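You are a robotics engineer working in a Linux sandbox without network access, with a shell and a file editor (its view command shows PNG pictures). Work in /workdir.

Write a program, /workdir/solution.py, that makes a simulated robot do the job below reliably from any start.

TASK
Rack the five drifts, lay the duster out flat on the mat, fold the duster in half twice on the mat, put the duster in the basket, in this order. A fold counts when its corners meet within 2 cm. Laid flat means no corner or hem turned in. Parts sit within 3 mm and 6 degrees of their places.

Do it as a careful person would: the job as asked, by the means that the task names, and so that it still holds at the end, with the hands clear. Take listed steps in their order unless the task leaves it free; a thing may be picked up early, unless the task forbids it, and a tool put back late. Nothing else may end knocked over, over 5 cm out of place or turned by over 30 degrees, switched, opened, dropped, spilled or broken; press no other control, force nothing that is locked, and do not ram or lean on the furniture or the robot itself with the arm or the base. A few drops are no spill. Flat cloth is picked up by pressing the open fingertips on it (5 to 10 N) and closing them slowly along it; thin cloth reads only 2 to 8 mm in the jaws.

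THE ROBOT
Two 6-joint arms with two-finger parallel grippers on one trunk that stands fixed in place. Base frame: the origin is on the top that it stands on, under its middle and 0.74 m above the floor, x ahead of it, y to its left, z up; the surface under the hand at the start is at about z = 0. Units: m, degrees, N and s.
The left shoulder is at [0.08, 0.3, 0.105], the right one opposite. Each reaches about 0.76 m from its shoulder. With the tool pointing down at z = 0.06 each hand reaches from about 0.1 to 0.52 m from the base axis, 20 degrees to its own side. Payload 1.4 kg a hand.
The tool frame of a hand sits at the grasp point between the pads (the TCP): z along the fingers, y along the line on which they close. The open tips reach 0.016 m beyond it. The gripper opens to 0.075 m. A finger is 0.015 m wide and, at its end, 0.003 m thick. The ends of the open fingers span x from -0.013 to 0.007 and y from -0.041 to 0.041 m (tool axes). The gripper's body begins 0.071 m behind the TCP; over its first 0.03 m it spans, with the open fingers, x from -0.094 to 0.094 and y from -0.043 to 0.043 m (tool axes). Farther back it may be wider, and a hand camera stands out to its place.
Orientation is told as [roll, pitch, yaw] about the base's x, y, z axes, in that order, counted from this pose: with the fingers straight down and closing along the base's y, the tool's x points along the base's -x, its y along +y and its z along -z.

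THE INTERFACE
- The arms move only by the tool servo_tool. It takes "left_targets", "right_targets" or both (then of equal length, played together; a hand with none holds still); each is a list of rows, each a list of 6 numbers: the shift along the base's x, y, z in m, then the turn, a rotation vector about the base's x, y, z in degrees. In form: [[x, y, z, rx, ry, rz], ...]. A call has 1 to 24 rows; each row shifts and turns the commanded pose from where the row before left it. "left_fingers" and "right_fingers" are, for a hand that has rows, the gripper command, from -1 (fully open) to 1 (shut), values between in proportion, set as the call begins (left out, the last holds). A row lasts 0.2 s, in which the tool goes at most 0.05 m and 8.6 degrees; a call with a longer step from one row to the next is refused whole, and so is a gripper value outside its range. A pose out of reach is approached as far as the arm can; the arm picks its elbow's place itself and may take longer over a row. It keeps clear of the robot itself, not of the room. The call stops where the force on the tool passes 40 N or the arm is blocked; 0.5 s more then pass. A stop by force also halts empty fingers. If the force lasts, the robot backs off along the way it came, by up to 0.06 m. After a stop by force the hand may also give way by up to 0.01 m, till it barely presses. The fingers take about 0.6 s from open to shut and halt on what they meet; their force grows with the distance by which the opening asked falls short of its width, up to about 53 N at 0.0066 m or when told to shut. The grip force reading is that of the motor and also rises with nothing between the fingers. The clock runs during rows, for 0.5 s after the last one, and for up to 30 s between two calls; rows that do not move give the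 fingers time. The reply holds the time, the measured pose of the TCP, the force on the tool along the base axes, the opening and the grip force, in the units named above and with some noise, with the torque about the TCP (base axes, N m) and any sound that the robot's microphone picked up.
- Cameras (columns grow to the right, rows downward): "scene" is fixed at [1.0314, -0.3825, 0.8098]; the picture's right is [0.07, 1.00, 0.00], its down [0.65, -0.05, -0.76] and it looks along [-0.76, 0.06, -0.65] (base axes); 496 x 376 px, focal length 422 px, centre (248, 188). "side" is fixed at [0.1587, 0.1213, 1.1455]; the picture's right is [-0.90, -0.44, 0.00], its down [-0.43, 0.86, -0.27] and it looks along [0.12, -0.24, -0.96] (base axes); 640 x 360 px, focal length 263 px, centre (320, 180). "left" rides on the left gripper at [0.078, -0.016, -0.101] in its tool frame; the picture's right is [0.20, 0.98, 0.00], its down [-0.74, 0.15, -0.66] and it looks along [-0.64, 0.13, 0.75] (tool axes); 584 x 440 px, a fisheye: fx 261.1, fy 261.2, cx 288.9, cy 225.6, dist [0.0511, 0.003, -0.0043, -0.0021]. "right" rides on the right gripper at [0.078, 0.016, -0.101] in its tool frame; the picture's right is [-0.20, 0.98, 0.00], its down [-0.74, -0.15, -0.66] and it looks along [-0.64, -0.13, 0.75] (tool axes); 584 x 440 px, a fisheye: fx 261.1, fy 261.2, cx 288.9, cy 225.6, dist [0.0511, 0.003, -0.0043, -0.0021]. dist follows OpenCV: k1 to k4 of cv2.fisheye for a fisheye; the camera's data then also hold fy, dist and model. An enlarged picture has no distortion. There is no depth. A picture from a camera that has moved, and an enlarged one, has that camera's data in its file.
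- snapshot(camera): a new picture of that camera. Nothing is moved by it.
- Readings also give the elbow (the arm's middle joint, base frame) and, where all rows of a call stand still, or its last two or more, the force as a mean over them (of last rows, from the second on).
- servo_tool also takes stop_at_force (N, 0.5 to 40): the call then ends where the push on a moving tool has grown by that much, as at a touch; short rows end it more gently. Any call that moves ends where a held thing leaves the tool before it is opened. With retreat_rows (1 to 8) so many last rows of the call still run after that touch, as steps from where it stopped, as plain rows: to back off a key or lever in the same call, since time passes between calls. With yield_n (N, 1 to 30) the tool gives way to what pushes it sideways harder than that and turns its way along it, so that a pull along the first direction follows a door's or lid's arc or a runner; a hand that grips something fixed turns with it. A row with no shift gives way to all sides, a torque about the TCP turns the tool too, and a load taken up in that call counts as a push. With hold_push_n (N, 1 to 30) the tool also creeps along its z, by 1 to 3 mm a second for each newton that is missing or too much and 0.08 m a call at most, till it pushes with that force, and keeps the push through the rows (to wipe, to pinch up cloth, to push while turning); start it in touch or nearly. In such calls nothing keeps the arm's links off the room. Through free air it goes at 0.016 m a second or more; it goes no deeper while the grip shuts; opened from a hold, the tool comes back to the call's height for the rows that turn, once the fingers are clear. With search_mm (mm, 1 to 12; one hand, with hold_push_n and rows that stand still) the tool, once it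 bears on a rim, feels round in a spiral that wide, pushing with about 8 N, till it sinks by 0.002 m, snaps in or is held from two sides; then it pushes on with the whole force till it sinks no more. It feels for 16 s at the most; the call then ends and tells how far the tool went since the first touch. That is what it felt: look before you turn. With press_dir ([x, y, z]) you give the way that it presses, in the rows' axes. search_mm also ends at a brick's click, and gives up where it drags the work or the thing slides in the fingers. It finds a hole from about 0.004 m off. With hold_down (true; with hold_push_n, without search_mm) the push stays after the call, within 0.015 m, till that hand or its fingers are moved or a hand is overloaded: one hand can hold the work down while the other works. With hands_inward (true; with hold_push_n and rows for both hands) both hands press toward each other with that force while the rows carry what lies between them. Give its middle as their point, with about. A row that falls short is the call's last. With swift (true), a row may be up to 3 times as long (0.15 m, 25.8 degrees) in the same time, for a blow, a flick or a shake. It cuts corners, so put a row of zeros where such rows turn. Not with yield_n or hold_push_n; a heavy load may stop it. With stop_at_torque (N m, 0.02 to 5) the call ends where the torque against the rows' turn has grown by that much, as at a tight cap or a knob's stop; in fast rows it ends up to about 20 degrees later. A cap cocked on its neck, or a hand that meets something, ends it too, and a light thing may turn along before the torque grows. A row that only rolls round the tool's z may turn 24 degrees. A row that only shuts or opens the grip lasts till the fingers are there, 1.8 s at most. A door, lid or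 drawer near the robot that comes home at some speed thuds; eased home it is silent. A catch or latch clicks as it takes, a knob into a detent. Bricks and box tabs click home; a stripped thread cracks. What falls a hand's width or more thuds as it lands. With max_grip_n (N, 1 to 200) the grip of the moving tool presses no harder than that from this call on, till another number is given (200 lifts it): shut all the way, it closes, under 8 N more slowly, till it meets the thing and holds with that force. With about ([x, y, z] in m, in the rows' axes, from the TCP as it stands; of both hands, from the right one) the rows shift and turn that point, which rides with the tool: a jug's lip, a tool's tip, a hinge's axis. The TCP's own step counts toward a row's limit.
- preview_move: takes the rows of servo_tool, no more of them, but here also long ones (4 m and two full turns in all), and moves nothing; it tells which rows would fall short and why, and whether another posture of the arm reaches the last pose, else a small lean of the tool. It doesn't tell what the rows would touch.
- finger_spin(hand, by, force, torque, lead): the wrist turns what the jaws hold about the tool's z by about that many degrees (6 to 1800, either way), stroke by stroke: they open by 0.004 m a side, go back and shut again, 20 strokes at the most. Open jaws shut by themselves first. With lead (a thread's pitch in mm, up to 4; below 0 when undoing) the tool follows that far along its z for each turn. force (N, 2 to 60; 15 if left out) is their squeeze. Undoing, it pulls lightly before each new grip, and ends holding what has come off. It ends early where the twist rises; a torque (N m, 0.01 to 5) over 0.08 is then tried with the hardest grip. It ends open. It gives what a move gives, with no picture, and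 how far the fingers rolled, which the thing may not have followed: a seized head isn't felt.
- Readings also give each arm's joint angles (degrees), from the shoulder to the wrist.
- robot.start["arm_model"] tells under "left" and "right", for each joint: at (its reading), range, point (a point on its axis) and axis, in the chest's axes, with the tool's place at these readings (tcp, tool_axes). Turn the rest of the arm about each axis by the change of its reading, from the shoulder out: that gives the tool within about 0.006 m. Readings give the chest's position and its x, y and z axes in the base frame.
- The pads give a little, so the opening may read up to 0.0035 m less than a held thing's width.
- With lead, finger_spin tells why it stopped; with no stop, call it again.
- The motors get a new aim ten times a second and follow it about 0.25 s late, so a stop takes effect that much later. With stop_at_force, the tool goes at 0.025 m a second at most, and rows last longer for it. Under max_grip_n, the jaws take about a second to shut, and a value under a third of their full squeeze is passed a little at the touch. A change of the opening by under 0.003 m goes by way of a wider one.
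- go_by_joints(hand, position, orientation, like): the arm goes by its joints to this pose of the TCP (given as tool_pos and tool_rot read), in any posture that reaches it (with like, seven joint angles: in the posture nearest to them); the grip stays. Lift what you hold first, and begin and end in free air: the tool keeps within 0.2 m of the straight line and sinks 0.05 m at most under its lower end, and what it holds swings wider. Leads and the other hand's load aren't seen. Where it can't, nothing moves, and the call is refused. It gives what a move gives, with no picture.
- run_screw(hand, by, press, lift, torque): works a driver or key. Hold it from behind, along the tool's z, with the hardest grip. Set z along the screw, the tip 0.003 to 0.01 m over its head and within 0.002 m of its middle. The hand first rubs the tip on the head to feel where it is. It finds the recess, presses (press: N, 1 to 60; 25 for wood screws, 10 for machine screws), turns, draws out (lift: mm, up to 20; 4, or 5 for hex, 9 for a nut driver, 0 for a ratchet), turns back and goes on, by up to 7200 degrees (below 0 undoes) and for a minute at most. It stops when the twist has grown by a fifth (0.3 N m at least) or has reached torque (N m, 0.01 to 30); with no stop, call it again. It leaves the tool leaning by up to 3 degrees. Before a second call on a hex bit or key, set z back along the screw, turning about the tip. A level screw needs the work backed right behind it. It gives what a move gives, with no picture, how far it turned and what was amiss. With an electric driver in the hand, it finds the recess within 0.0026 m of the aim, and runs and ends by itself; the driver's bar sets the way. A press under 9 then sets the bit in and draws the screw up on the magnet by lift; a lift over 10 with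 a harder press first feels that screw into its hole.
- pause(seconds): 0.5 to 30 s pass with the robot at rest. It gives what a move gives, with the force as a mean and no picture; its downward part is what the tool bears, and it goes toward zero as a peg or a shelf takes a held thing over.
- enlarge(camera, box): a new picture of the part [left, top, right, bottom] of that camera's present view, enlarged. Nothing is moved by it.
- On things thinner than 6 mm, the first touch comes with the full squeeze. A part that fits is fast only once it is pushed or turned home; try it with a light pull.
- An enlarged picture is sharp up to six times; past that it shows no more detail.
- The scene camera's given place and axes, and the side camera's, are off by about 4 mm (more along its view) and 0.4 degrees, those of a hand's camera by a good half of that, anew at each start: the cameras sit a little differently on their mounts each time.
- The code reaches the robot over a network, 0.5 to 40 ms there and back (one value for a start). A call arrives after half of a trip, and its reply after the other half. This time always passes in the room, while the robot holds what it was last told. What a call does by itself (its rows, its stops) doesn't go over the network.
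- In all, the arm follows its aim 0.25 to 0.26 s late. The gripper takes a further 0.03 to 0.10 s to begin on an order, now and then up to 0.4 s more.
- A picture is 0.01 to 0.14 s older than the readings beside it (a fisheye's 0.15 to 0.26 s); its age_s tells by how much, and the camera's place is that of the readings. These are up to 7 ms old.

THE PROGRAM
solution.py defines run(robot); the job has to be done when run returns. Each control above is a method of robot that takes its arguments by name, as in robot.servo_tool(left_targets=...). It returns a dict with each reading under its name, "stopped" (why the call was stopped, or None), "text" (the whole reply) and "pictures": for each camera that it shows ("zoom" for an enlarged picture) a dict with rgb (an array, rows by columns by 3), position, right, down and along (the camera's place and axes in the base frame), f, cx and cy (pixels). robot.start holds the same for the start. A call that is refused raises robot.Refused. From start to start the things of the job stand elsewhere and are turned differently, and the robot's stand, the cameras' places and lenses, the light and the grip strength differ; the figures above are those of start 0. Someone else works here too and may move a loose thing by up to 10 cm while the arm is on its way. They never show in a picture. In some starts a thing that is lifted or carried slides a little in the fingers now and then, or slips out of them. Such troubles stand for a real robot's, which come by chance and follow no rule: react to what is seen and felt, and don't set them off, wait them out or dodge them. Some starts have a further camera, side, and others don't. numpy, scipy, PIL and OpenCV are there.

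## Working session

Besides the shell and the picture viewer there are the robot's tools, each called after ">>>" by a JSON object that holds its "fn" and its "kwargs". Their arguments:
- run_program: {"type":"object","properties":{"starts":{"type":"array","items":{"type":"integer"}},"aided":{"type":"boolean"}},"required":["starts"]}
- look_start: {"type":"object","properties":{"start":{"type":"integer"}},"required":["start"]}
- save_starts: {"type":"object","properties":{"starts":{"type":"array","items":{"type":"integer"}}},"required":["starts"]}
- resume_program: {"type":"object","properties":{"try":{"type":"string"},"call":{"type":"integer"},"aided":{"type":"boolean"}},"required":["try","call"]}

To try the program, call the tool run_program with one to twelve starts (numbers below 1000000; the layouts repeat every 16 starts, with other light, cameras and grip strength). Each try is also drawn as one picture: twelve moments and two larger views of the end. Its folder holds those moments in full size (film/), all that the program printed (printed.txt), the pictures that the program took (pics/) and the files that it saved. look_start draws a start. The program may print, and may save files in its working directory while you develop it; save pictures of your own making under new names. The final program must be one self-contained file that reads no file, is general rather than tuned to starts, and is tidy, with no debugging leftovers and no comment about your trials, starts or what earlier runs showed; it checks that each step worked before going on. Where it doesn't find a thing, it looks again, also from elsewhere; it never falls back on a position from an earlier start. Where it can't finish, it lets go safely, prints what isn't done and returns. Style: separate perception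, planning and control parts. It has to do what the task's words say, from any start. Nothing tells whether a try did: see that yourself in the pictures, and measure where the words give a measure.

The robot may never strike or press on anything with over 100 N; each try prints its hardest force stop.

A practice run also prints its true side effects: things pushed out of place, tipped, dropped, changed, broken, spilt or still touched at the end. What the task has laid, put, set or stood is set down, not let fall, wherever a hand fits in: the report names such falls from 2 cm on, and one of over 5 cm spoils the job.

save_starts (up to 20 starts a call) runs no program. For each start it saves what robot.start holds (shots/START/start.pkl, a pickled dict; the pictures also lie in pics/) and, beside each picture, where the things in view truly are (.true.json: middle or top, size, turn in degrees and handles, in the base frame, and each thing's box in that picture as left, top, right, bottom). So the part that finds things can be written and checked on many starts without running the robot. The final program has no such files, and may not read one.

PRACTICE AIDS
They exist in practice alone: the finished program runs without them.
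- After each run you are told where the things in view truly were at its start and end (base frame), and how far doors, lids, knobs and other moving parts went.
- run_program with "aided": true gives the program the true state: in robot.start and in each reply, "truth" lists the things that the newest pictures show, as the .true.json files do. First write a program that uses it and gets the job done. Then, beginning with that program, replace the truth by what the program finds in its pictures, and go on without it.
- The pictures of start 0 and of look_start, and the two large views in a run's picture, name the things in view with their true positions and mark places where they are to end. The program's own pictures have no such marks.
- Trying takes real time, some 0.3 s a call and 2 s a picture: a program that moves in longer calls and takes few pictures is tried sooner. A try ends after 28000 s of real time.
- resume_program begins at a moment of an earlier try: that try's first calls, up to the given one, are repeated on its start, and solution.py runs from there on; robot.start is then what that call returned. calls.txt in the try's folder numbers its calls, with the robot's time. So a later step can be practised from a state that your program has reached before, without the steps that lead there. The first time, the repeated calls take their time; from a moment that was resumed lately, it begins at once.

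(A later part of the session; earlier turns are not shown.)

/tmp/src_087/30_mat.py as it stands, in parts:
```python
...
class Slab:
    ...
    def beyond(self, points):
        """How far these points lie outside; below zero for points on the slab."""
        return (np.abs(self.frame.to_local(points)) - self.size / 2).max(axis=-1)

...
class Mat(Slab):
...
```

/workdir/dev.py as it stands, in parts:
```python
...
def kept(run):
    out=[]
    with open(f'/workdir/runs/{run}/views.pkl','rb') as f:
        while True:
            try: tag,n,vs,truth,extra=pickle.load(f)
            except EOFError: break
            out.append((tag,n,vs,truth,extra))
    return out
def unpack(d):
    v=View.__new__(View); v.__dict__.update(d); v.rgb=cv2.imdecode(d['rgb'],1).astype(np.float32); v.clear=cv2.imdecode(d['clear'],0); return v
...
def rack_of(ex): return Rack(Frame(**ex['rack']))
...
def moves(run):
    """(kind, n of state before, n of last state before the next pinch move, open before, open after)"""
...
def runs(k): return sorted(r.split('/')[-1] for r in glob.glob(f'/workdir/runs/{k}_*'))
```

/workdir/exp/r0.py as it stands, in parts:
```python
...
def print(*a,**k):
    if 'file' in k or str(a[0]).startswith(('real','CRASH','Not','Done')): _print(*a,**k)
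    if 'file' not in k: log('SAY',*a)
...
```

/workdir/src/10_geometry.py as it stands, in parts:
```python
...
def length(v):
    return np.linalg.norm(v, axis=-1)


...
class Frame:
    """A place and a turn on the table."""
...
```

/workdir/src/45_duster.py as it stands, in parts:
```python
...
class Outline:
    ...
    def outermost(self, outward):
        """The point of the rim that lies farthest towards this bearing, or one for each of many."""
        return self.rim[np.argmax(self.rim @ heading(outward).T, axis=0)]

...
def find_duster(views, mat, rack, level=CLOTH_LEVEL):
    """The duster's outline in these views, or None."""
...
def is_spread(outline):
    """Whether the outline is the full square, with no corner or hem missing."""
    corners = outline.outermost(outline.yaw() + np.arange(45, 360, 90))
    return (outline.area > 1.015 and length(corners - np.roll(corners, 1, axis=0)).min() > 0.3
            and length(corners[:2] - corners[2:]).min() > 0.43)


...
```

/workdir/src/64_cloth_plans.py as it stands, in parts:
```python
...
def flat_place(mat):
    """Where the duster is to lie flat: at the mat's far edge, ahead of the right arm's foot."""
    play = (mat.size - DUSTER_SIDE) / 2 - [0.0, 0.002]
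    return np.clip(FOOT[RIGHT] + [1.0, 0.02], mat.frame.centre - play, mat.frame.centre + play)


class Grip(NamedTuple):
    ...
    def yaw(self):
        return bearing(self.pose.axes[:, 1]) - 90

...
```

View /workdir/my/m.png

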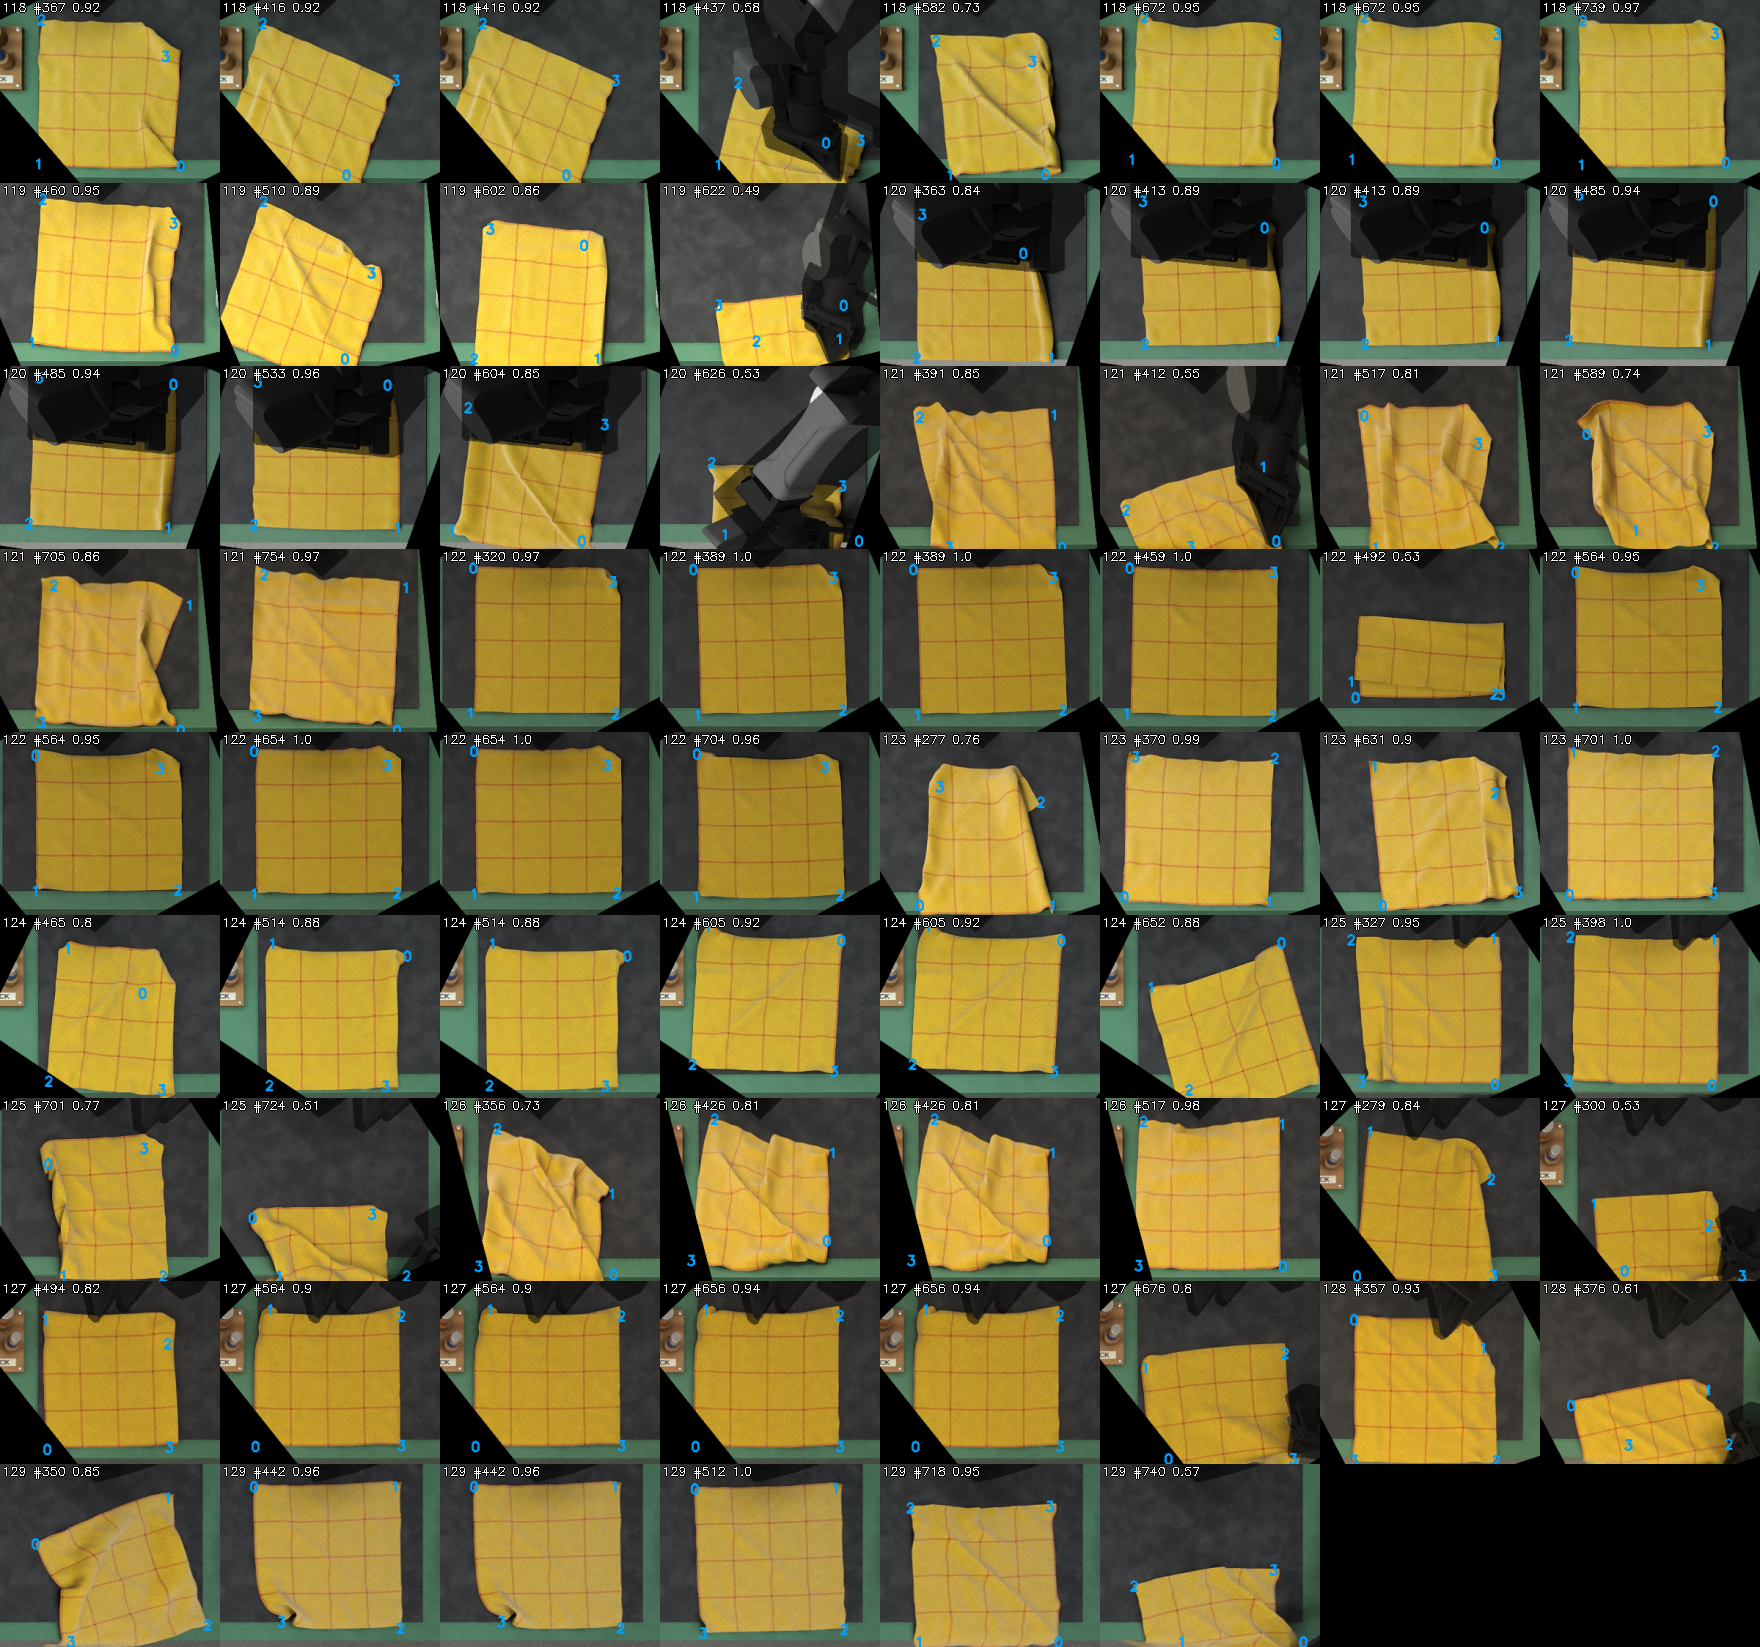

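```bash
cd /workdir && python3 - <<'F'
from dev import *
for r in runs('093'):
    K={n:(vs,tr,ex) for tag,n,vs,tr,ex in kept(r) if tag=='state'}
    for k,b,a in moves(r):
        for n,op in a:
            if op<0.88: continue
            vs,tr,ex=K[n]; c=np.array(tr['duster']['own_corners']); ts=length(c-np.roll(c,1,axis=0)).min(); td=length(c[:2]-c[2:]).min()
            if td<0.415: continue
            mat=Mat(Frame(**ex['mat'])); o=find_duster([unpack(v) for v in vs],mat,rack_of(ex)); y=o.yaw(); cs=o.outermost(y+np.arange(45,360,90))
            print(r[9:],n,k,op,'true side %.0f diag %.0f zmax %.0f top %.0f'%(1000*ts,1000*td,1000*c[:,2].max(),1000*tr['duster']['top_z']),'| area %.3f side %.0f diag %.0f yaw %.0f beyond %.0f'%(o.area,1000*length(cs-np.roll(cs,1,axis=0)).min(),1000*length(cs[:2]-cs[2:]).min(),y,1000*mat.beyond(o.rim).max()),(1000*(o.middle-flat_place(mat))).round(),'SPREAD' if is_spread(o) else '')
F
```

```text
118 651 hem 0.94 true side 281 diag 416 zmax 19 top 19 | area 0.977 side 294 diag 429 yaw -3 beyond 18 [ 18. -10.] 
118 672 hem 0.95 true side 282 diag 419 zmax 14 top 19 | area 0.976 side 294 diag 430 yaw -2 beyond 15 [17. -8.] 
120 463 hem 0.94 true side 285 diag 431 zmax 8 top 27 | area 0.960 side 287 diag 429 yaw -2 beyond 19 [ 22. -14.] 
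120 485 hem 0.94 true side 294 diag 433 zmax 12 top 20 | area 0.956 side 294 diag 428 yaw -3 beyond 12 [ 14. -15.] 
120 533 hem 0.96 true side 282 diag 422 zmax 6 top 19 | area 0.987 side 282 diag 420 yaw -0 beyond 12 [15. -7.] 
121 754 hem 0.97 true side 309 diag 430 zmax 10 top 13 | area 1.016 side 305 diag 425 yaw -4 beyond 39 [ 27. -12.] 
122 300 edge 0.97 true side 282 diag 417 zmax 4 top 21 | area 1.006 side 288 diag 410 yaw 3 beyond 39 [39.  5.] 
122 320 edge 0.97 true side 289 diag 423 zmax 7 top 19 | area 1.036 side 290 diag 420 yaw -1 beyond 12 [ 9. -7.] 
122 368 hem 1.0 true side 291 diag 424 zmax 8 top 18 | area 1.044 side 292 diag 421 yaw 2 beyond 18 [10.  1.] 
122 389 hem 1.0 true side 291 diag 422 zmax 7 top 18 | area 1.045 side 292 diag 419 yaw 2 beyond 14 [8. 2.] 
122 438 hem 1.0 true side 310 diag 439 zmax 11 top 11 | area 1.029 side 308 diag 432 yaw -2 beyond 34 [ 27. -18.] SPREAD
122 459 hem 1.0 true side 313 diag 444 zmax 12 top 12 | area 1.047 side 312 diag 440 yaw -1 beyond 17 [ 12. -12.] SPREAD
123 349 hem 0.98 true side 296 diag 418 zmax 17 top 17 | area 0.969 side 273 diag 411 yaw -6 beyond 39 [ 48. -38.] 
123 370 hem 0.99 true side 303 diag 431 zmax 17 top 17 | area 1.035 side 306 diag 433 yaw -2 beyond 30 [ 25. -27.] SPREAD
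123 682 hem 1.0 true side 308 diag 431 zmax 17 top 17 | area 1.028 side 303 diag 433 yaw 2 beyond 39 [ 38. -18.] SPREAD
123 701 hem 1.0 true side 310 diag 434 zmax 17 top 17 | area 1.042 side 305 diag 437 yaw -0 beyond 17 [ 14. -21.] SPREAD
124 563 hem 0.95 true side 296 diag 425 zmax 15 top 19 | area 0.964 side 287 diag 425 yaw -3 beyond 39 [ 46. -27.] 
124 584 hem 0.94 true side 291 diag 422 zmax 17 top 21 | area 0.975 side 296 diag 424 yaw -4 beyond 26 [  9. -16.] 
124 605 hem 0.92 true side 287 diag 418 zmax 15 top 20 | area 0.956 side 295 diag 420 yaw -2 beyond 17 [ 3. -9.] 
125 285 edge 0.94 true side 288 diag 420 zmax 6 top 19 | area 0.984 side 284 diag 416 yaw 4 beyond 39 [31.  6.] 
125 305 edge 0.95 true side 291 diag 423 zmax 7 top 19 | area 0.996 side 288 diag 419 yaw 0 beyond 21 [15.  0.] 
125 327 edge 0.95 true side 291 diag 425 zmax 7 top 19 | area 0.996 side 288 diag 420 yaw 0 beyond 18 [15.  0.] 
125 377 hem 0.98 true side 307 diag 437 zmax 5 top 12 | area 1.021 side 308 diag 432 yaw -2 beyond 31 [ 28. -14.] SPREAD
125 398 hem 1.0 true side 311 diag 443 zmax 6 top 10 | area 1.039 side 309 diag 439 yaw -1 beyond 21 [ 17. -10.] SPREAD
126 473 hem 0.97 true side 293 diag 418 zmax 6 top 20 | area 0.983 side 271 diag 415 yaw -6 beyond 39 [ 39. -12.] 
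126 495 hem 0.99 true side 300 diag 438 zmax 15 top 15 | area 1.010 side 302 diag 435 yaw -1 beyond 32 [29. -6.] 
126 517 hem 0.98 true side 302 diag 439 zmax 15 top 16 | area 1.017 side 302 diag 437 yaw 0 beyond 24 [24. -4.] SPREAD
127 543 hem 0.93 true side 285 diag 420 zmax 16 top 26 | area 0.953 side 290 diag 415 yaw 2 beyond 39 [45. -2.] 
127 614 hem 0.95 true side 285 diag 425 zmax 16 top 24 | area 0.987 side 294 diag 424 yaw 3 beyond 36 [36. -2.] 
127 635 hem 0.94 true side 284 diag 420 zmax 7 top 22 | area 0.964 side 294 diag 421 yaw -1 beyond 17 [25. -8.] 
127 656 hem 0.94 true side 286 diag 417 zmax 6 top 21 | area 0.960 side 297 diag 419 yaw -0 beyond 17 [24. -8.] 
128 640 edge 0.95 true side 302 diag 427 zmax 12 top 17 | area 1.008 side 299 diag 421 yaw -0 beyond 23 [22.  1.] 
128 661 edge 0.99 true side 307 diag 437 zmax 12 top 13 | area 1.028 side 303 diag 433 yaw -0 beyond 20 [16.  1.] SPREAD
129 491 hem 1.0 true side 306 diag 427 zmax 14 top 14 | area 1.040 side 305 diag 428 yaw 3 beyond 36 [26. -1.] 
129 512 hem 1.0 true side 307 diag 429 zmax 14 top 14 | area 1.044 side 306 diag 431 yaw 2 beyond 23 [15. -1.] SPREAD
129 718 edge 0.95 true side 304 diag 426 zmax 12 top 13 | area 0.943 side 288 diag 413 yaw 2 beyond 39 [ 49. -14.] 
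```

```bash
cd /workdir; wc -l src/*.py; ls exp
```

```text
   240 src/10_geometry.py
   154 src/20_views.py
   240 src/30_mat.py
   206 src/40_drifts.py
   203 src/45_duster.py
   136 src/60_paths.py
   105 src/62_drift_plans.py
   274 src/64_cloth_plans.py
   194 src/70_control.py
   162 src/80_racking.py
   253 src/82_duster.py
    21 src/90_run.py
  2188 total
c1.py
c2.py
d1.py
devlib.py
e1.py
e10.py
e11.py
e12.py
e2.py
e3.py
e4.py
e5.py
e6.py
e7.py
e8.py
e9.py
f1.py
f2.py
g0.py
g1.py
gg.py
h0.py
h1.py
h2.py
h3.py
h4.py
h5.py
h6.py
k0.py
k1.py
lib0.py
m0.py
m1.py
n1.py
n2.py
n3.py
n4.py
p1.py
p2.py
q1.py
q2.py
r0.py
r1.py
s1.py
s2.py
t1.py
t2.py
v0.py
v1.py
w0.py
w1.py
w2.py
w3.py
w4.py
w5.py
x1.py
x2.py
x3.py
x4.py
```

```bash
cd /workdir; cat src/64_cloth_plans.py
```

```text
# ======================================================================================
# Planning: how to hold and lay the duster
# ======================================================================================

LOOKOUT = {RIGHT: [-47, -40, 112, 79, 74, 105], LEFT: [43, 0, 70, 65, 57, 58]}
STROKE_YAW = {RIGHT: 30.0, LEFT: -10.0}
RELEASE_HEIGHT = 0.012
FOOT_SPARE = 0.145
# For the point midway between the hands: x and y from the flat duster's place, z, and the fingers' forward lean.
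COURSES = {
    "diagonal": [(0.176, 0.0, 0.245, 0), (0.146, 0.0, 0.2, 0), (0.066, 0.0, 0.15, 0), (-0.054, 0.0, 0.05, 0), (-0.104, 0.0, RELEASE_HEIGHT, 0)],
    "edge": [(-0.07, -0.005, 0.31, 0), (-0.05, -0.005, 0.28, 0), (0.055, 0.0, 0.21, 0), (0.185, 0.015, 0.07, 0), (0.226, 0.02, 0.03, 0)],
    "hem": [(-0.045, -0.005, 0.28, 0), (-0.025, -0.005, 0.255, 0), (0.07, 0.0, 0.19, 0), (0.185, 0.015, 0.07, 0), (0.218, 0.02, 0.03, 0)],
    "fold": [(0.18, 0.0, 0.15, 0), (0.165, 0.0, 0.125, 10), (0.1, 0.0, 0.09, 20), (0.005, 0.0, 0.04, 30), (-0.022, 0.0, RELEASE_HEIGHT, 30)],
}
FOLD_LEAD = 0.002
# For the right fingertips in the second fold: x and y from the left open corner, z, their yaw and their forward lean.
TURNING_OVER = [(-0.1, -0.25, 0.12, -53, 0), (-0.055, -0.185, 0.16, -3, 10), (-0.025, -0.11, 0.172, 32, 25), (-0.017, -0.054, 0.158, 55, 35)]
RAISING = [(-0.09, -0.05, 0.1, 80, 30), (-0.04, -0.07, 0.168, 60, 35), TURNING_OVER[-1]]
LOWERING = [(-0.02, -0.043, 0.125, 65, 35), (-0.05, -0.042, 0.1, 75, 35), (-0.095, -0.044, 0.06, 84, 30), (-0.137, -0.029, 0.02, 92, 30)]
SCOOP_OPENING, SCOOP_DEPTH = 0.055, 0.043
TRAILING_LENGTH = 0.13


def lookout(hand, mat):
    """A pose from which the hand's camera overlooks the mat."""
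    aside = mat.frame.centre[1] - FOOT[RIGHT][1] + 0.02 if hand == LEFT else 0.0
    return tool_pose(hand, LOOKOUT[hand]).moved(np.array([0.0, aside, 0.0]))


def flat_place(mat):
    """Where the duster is to lie flat: at the mat's far edge, ahead of the right arm's foot."""
    play = (mat.size - DUSTER_SIDE) / 2 - [0.0, 0.002]
    return np.clip(FOOT[RIGHT] + [1.0, 0.02], mat.frame.centre - play, mat.frame.centre + play)


class Grip(NamedTuple):
    """How a hand pinches the cloth at a tip of its outline."""
    tip: Tip
    pose: Pose
    opening: float
    cost: float

    @property
    def yaw(self):
        return bearing(self.pose.axes[:, 1]) - 90

    @property
    def spot(self):
        return self.pose.at(TIP)[:2]


def grip_at(hand, tip, other, aim):
    """The best pinch at a tip: where the arm can, and always at a straight side, the jaws close along the rim.

    `other` is the other hand's pose; `aim` is the yaw that suits the move to come.
    """
    off, lean, _ = box_points(range(0, 360, 10 if tip.cover < 0.5 else 180), range(-20, 41, 5), (0,)).T
    yaw, askew = bearing(tip.inward) + off, np.abs(wrap(off, 180)) / 90
    spots = tip.point + column(0.022 + 0.009 * askew) * tip.inward
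    options = Pose.placing(TIP, at_height(spots, CLOTH_LEVEL + 0.0001 * np.abs(lean)), attitude(yaw, lean))
    cost = (30 * (hardship(hand, options) + hardship(hand, options.moved(0.03 * UP)) + crowding({hand: options, OTHER[hand]: other}))
            + 70 * askew + 0.7 * np.abs(lean) + 0.1 * sideways(hand, options) + 0.3 * np.abs(wrap(yaw - aim)))
    best = cost.argmin()
    return Grip(tip, options.item(best), 0.055 + 0.017 * askew[best], cost[best])


def grips_at(tips, mat, aims):
    """The best pinches of both hands at once, each at its tip."""
    pairs = []
    for first, second in (HANDS, HANDS[::-1]):
        grip = grip_at(first, tips[first], lookout(second, mat).moved(UP), aims[first])
        pairs.append({first: grip, second: grip_at(second, tips[second], grip.pose, aims[second])})
    return min(pairs, key=cost_of)


def cost_of(grips):
    return sum(grip.cost for grip in grips.values())


def holding_at(hand, xy, z, yaw, lean=0.0, towards=0.0):
    return holding_pose(hand, at_height(xy, z), leaning(lean, towards) @ attitude(yaw))


def set_lower(hand, pose, z):
    """The pose that has the fingertips no higher than z, and the hand upright enough to keep off the table."""
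    lean = np.degrees(np.arccos(np.clip(-pose.axes[2, 2], -1, 1)))
    return holding_pose(hand, np.minimum(pose.at(TIP), [np.inf, np.inf, z]), leaning(min(30 - lean, 0), bearing(pose.axes[:, 2])) @ pose.axes)


class Move(NamedTuple):
    """A way to move the duster: pinches, then stretches of stations, each a pose for every hand that holds."""
    kind: str
    grips: dict
    stretches: list


def tip_to_draw(outline, passed_over, mat, basket, random):
    """The tip that is most likely a corner and can be pinched, unless it is near the point to be passed over."""
    def doubt(tip):
        hindered = (max(0.16 - length(tip.point - FOOT[RIGHT]), 0.0) + max(tip.point[0] - mat.table_rim + 0.03, 0.0)
                    + max(0.045 - abs(basket.beyond(tip.point + 0.022 * tip.inward)), 0.0))
        return (tip.cover - 0.5 * length(tip.point - outline.middle) + 0.02 * random.normal()
                + 0.3 * (length(tip.point - passed_over) < 0.08) + 10 * hindered)

    return min([*outline.tips, Tip(outline.middle, unit(FOOT[RIGHT] - outline.middle))], key=doubt)


def drawing_out(tip, mat):
    """The move that hangs the duster from one tip and trails it across the mat, which draws out the opposite corner."""
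    start, end = mat.frame.centre + [0.15, -0.33], mat.frame.centre + [0.01, 0.17]
    yaw = max(bearing(start - end), arm_bearing(RIGHT, end) - 100)
    grip = grip_at(RIGHT, tip, lookout(LEFT, mat), bearing(tip.inward))
    above = (grip.spot + mat.frame.centre + [0.15, -0.1]) / 2
    up = [(above, 0.25, (wrap(grip.yaw) + yaw) / 2), (start + [0.0, 0.1], 0.42, yaw), (start, 0.45, yaw)]
    down = [(start + share * (end - start), z, yaw) for share, z in ((0.08, 0.37), (0.45, 0.16), (0.85, 0.04), (1.0, RELEASE_HEIGHT))]
    return Move("tip", {RIGHT: grip}, [[{RIGHT: holding_at(RIGHT, *station)} for station in way] for way in (up, down)])


def swivel_for(left, right):
    """The turn that brings two points side by side before the robot."""
    return wrap(90 - bearing(left - right))


def laying(kind, grips, span, place):
    """The move that hangs the duster between both hands and trails it onto the mat along the course of its kind."""
    left, right = grips[LEFT].spot, grips[RIGHT].spot
    swivel, middle, apart = swivel_for(left, right), (left + right) / 2, length(left - right)

    def station(centre, z, lean=0.0, share=1.0):
        half = heading(90 - (1 - share) * swivel) * min(span, apart + share * (span - apart)) / 2
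        return {hand: holding_at(hand, centre - MIRROR[hand] * half, z, grip.yaw + share * swivel, lean) for hand, grip in grips.items()}

    top, *rest = np.array(COURSES[kind]) + np.append(place, [0, 0])
    up = [station(middle + share * (top[:2] - middle), rise * top[2], 0.0, share) for share, rise in ((0.2, 0.45), (0.6, 0.85), (1.0, 1.0))]
    return Move(kind, grips, [up, [station(point[:2], *point[2:]) for point in rest]])


def best_grips(pairs, mat):
    """The best pinches at one of these pairs of tips, each given as left, right and an extra cost; or None."""
    options = []
    for left, right, extra in pairs:
        swivel = swivel_for(left.point, right.point)
        if abs(swivel) < 70 and max(left.point[0], right.point[0]) < mat.table_rim - 0.01:
            grips = grips_at({LEFT: left, RIGHT: right}, mat, {LEFT: -60 - swivel, RIGHT: -30 - swivel})
            if cost_of(grips) < 250:
                options.append((cost_of(grips) + extra, grips))
    return min(options, key=lambda option: option[0], default=(0, None))[1]


def span_of(grips):
    return length(grips[LEFT].spot - grips[RIGHT].spot)


def laying_by_diagonal(outline, mat):
    """The move that lays the duster as a triangle, held by two opposite corners, or None."""
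    grips = best_grips([(left, right, 0) for left, right in itertools.permutations(outline.tips, 2)
                        if length(left.point - right.point) > 0.365 and max(left.cover, right.cover) < 0.36], mat)
    return grips and laying("diagonal", grips, min(span_of(grips) + 0.015, 0.385), mat.frame.centre + [0.053, 0.012])


def laying_by_edge(outline, mat):
    """The move that opens a triangle, held by one of its ends and by the upper layer at its apex, or None."""
    apex, pairs = outline.tip_towards(0), []
    crossing = outline.corner_crossing(apex.point, bearing(-apex.inward))
    for end in outline.tips if crossing else []:
        bend, misfit = outline.bend_between(apex, end), length(apex.point - end.point) - DUSTER_SIDE
        if -0.07 < misfit < 0.025 and end.cover < 0.36 and bend < 0.03:
            pair = crossing.corner.deeper(0.032), end
            pairs.append((*sorted(pair, key=lambda tip: -tip.point[1]), 4000 * bend + 2000 * abs(misfit)))
    grips = best_grips(pairs, mat)
    return grips and laying("edge", grips, min(span_of(grips) + 0.003, 0.265), flat_place(mat))


def laying_by_hem(outline, mat):
    """The move that lays an open duster anew, held at both sides just behind its far hem, or None."""
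    left, right = outline.tip_towards(45).point, outline.tip_towards(-45).point
    along = unit(left - right)

    def side_tip(corner, inward):
        behind = corner + (0.04 + max(corner[0] - mat.table_rim + 0.04, 0.0)) * across(along)
        return Tip(outline.nearest_inside(behind, 0.02) - 0.02 * inward, inward)

    grips = best_grips([(side_tip(left, -along), side_tip(right, along), 0)], mat) if 0.22 < length(left - right) < 0.34 else None
    return grips and laying("hem", grips, min(span_of(grips) + 0.003, 0.27), flat_place(mat))


def since(history, *kinds):
    """The moves that came after the last one of these kinds."""
    return list(itertools.takewhile(lambda kind: kind not in kinds, reversed(history)))


def next_laying(outline, history, mat):
    """The move with both hands that opens the duster further after moves of these kinds, or None."""
    if history[-1] == "fold" or outline.area > 0.6 and since(history, "tip", "diagonal", "fold").count("hem") < 3:
        return laying_by_hem(outline, mat)
    if history[-1] == "diagonal":
        return laying_by_edge(outline, mat)
    return laying_by_diagonal(outline, mat)


def is_to_be_drawn_back(outline, history, mat):
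    """Whether the duster hangs over the table's rim, or lies open but not yet on the mat."""
    strokes = since(history, "edge", "hem")
    if outline.area < 0.45 or strokes not in ([], ["back"], ["back", "back"]) or mat.beyond(outline.rim).max() < 0.016:
        return False
    return not strokes or outline.area > 0.95 or outline.rim[:, 0].min() > mat.table_rim - DUSTER_SIDE + 0.015


def pressing(spots, resting):
    """The poses in which these hands press their shut fingertips on the cloth, each at its spot."""
    paths = steered({hand: [holding_pose(hand, spot, attitude(STROKE_YAW[hand]))] for hand, spot in spots.items()}, resting)
    return {hand: path[0] for hand, path in paths.items()}


def drawing_back(outline, mat):
    """Where the hands press on a duster that lies too far out, and where they draw it, which it follows with some lag.

    They keep away from a corner that is turned in and from the right arm's foot, and draw the hem taut between them.
    """
    frame = Frame(outline.middle, outline.yaw())
    low, high = np.percentile(frame.to_local(outline.rim), [5, 95], axis=0)
    frame.centre = frame.to_base([low[0] + DUSTER_SIDE / 2, (low[1] + high[1]) / 2])
    starts, ends = {}, {}
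    for hand in HANDS:
        side = np.array([0.0, -MIRROR[hand]])
        missing = length(outline.rim - frame.to_base(DUSTER_SIDE / 2 * (side - [1.0, 0.0]))).min()
        starts[hand] = outline.nearest_inside(frame.to_base([-0.112, 0.0] + np.clip(0.145 - 1.5 * missing, 0.07, 0.125) * side), 0.028)
        ends[hand] = flat_place(mat) + frame.to_local(starts[hand]) + 0.008 * side
    ahead, aside = ends[RIGHT] - FOOT[RIGHT]
    short = max(np.sqrt(max(FOOT_SPARE ** 2 - aside ** 2, 0.0)) - ahead, -0.012)
    return starts, {hand: end + [short, 0.0] for hand, end in ends.items()}


def first_fold(outline, mat):
    """The move that lifts a flat duster by the middles of two sides and lays the hanging halves on each other, or None."""
    frame, tips = Frame(outline.middle, outline.yaw()), {}
    for hand in HANDS:
        crossing = outline.crossing_near(frame.to_base([0.0, -MIRROR[hand] * CHECK]), frame.yaw)
        if crossing is None:
            return None
        start, outward = crossing.point + FOLD_LEAD * crossing.ways[0], -MIRROR[hand] * crossing.ways[1]
        tips[hand] = Tip(start + outline.extent(start, outward) * outward, -outward).deeper(0.003)
    grips = grips_at(tips, mat, {LEFT: -90, RIGHT: -90})
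    return laying("fold", grips, span_of(grips) + 0.003, flat_place(mat))


def second_fold(rise, corner):
    """Stretches that turn the right half over like a page, until it hangs above the left open corner, and lay it down from there."""
    return [[{RIGHT: holding_at(RIGHT, corner + [x, y], *rest)} for x, y, *rest in way] for way in (rise, LOWERING)]


def scooping(tip):
    """The pose in which one right fingertip stands on the mat before a tip of the outline, and the other on the cloth."""
    spot = at_height(tip.point + (SCOOP_DEPTH - SCOOP_OPENING / 2) * tip.inward, CLOTH_LEVEL)
    return within_reach(RIGHT, Pose.placing(TIP, spot, leaning(5, bearing(tip.inward)) @ attitude(bearing(tip.inward) + 90)))


def stowing(start, facing, basket):
    """Stations that tow the folded duster by a corner, which points to the bearing `facing`, into a corner of the basket.

    The hand keeps low, where the layers stay together, and turns as the duster swings round behind it.
    """
    diagonal = Frame(basket.frame.centre, 120 + wrap(basket.frame.yaw + 15, 90))
    marks = [start, start + 0.13 * heading(facing - 85), diagonal.to_base([-0.12, -0.03]), diagonal.to_base([0.08, 0.0])]
    way = BPoly(np.array(marks)[:, None], [0, 1])(np.linspace(0, 1, 13))
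    stations = []
    for last, point in zip(way, way[1:]):
        facing += np.degrees((point - last) @ across(heading(facing)) / TRAILING_LENGTH)
        z = min(np.interp(basket.beyond(point), [0.02, 0.12], [0.085, 0.04]), 0.02 + 1.2 * length(point - way[-1]))
        stations.append({RIGHT: holding_at(RIGHT, point, z, facing - 90)})
    return stations
```

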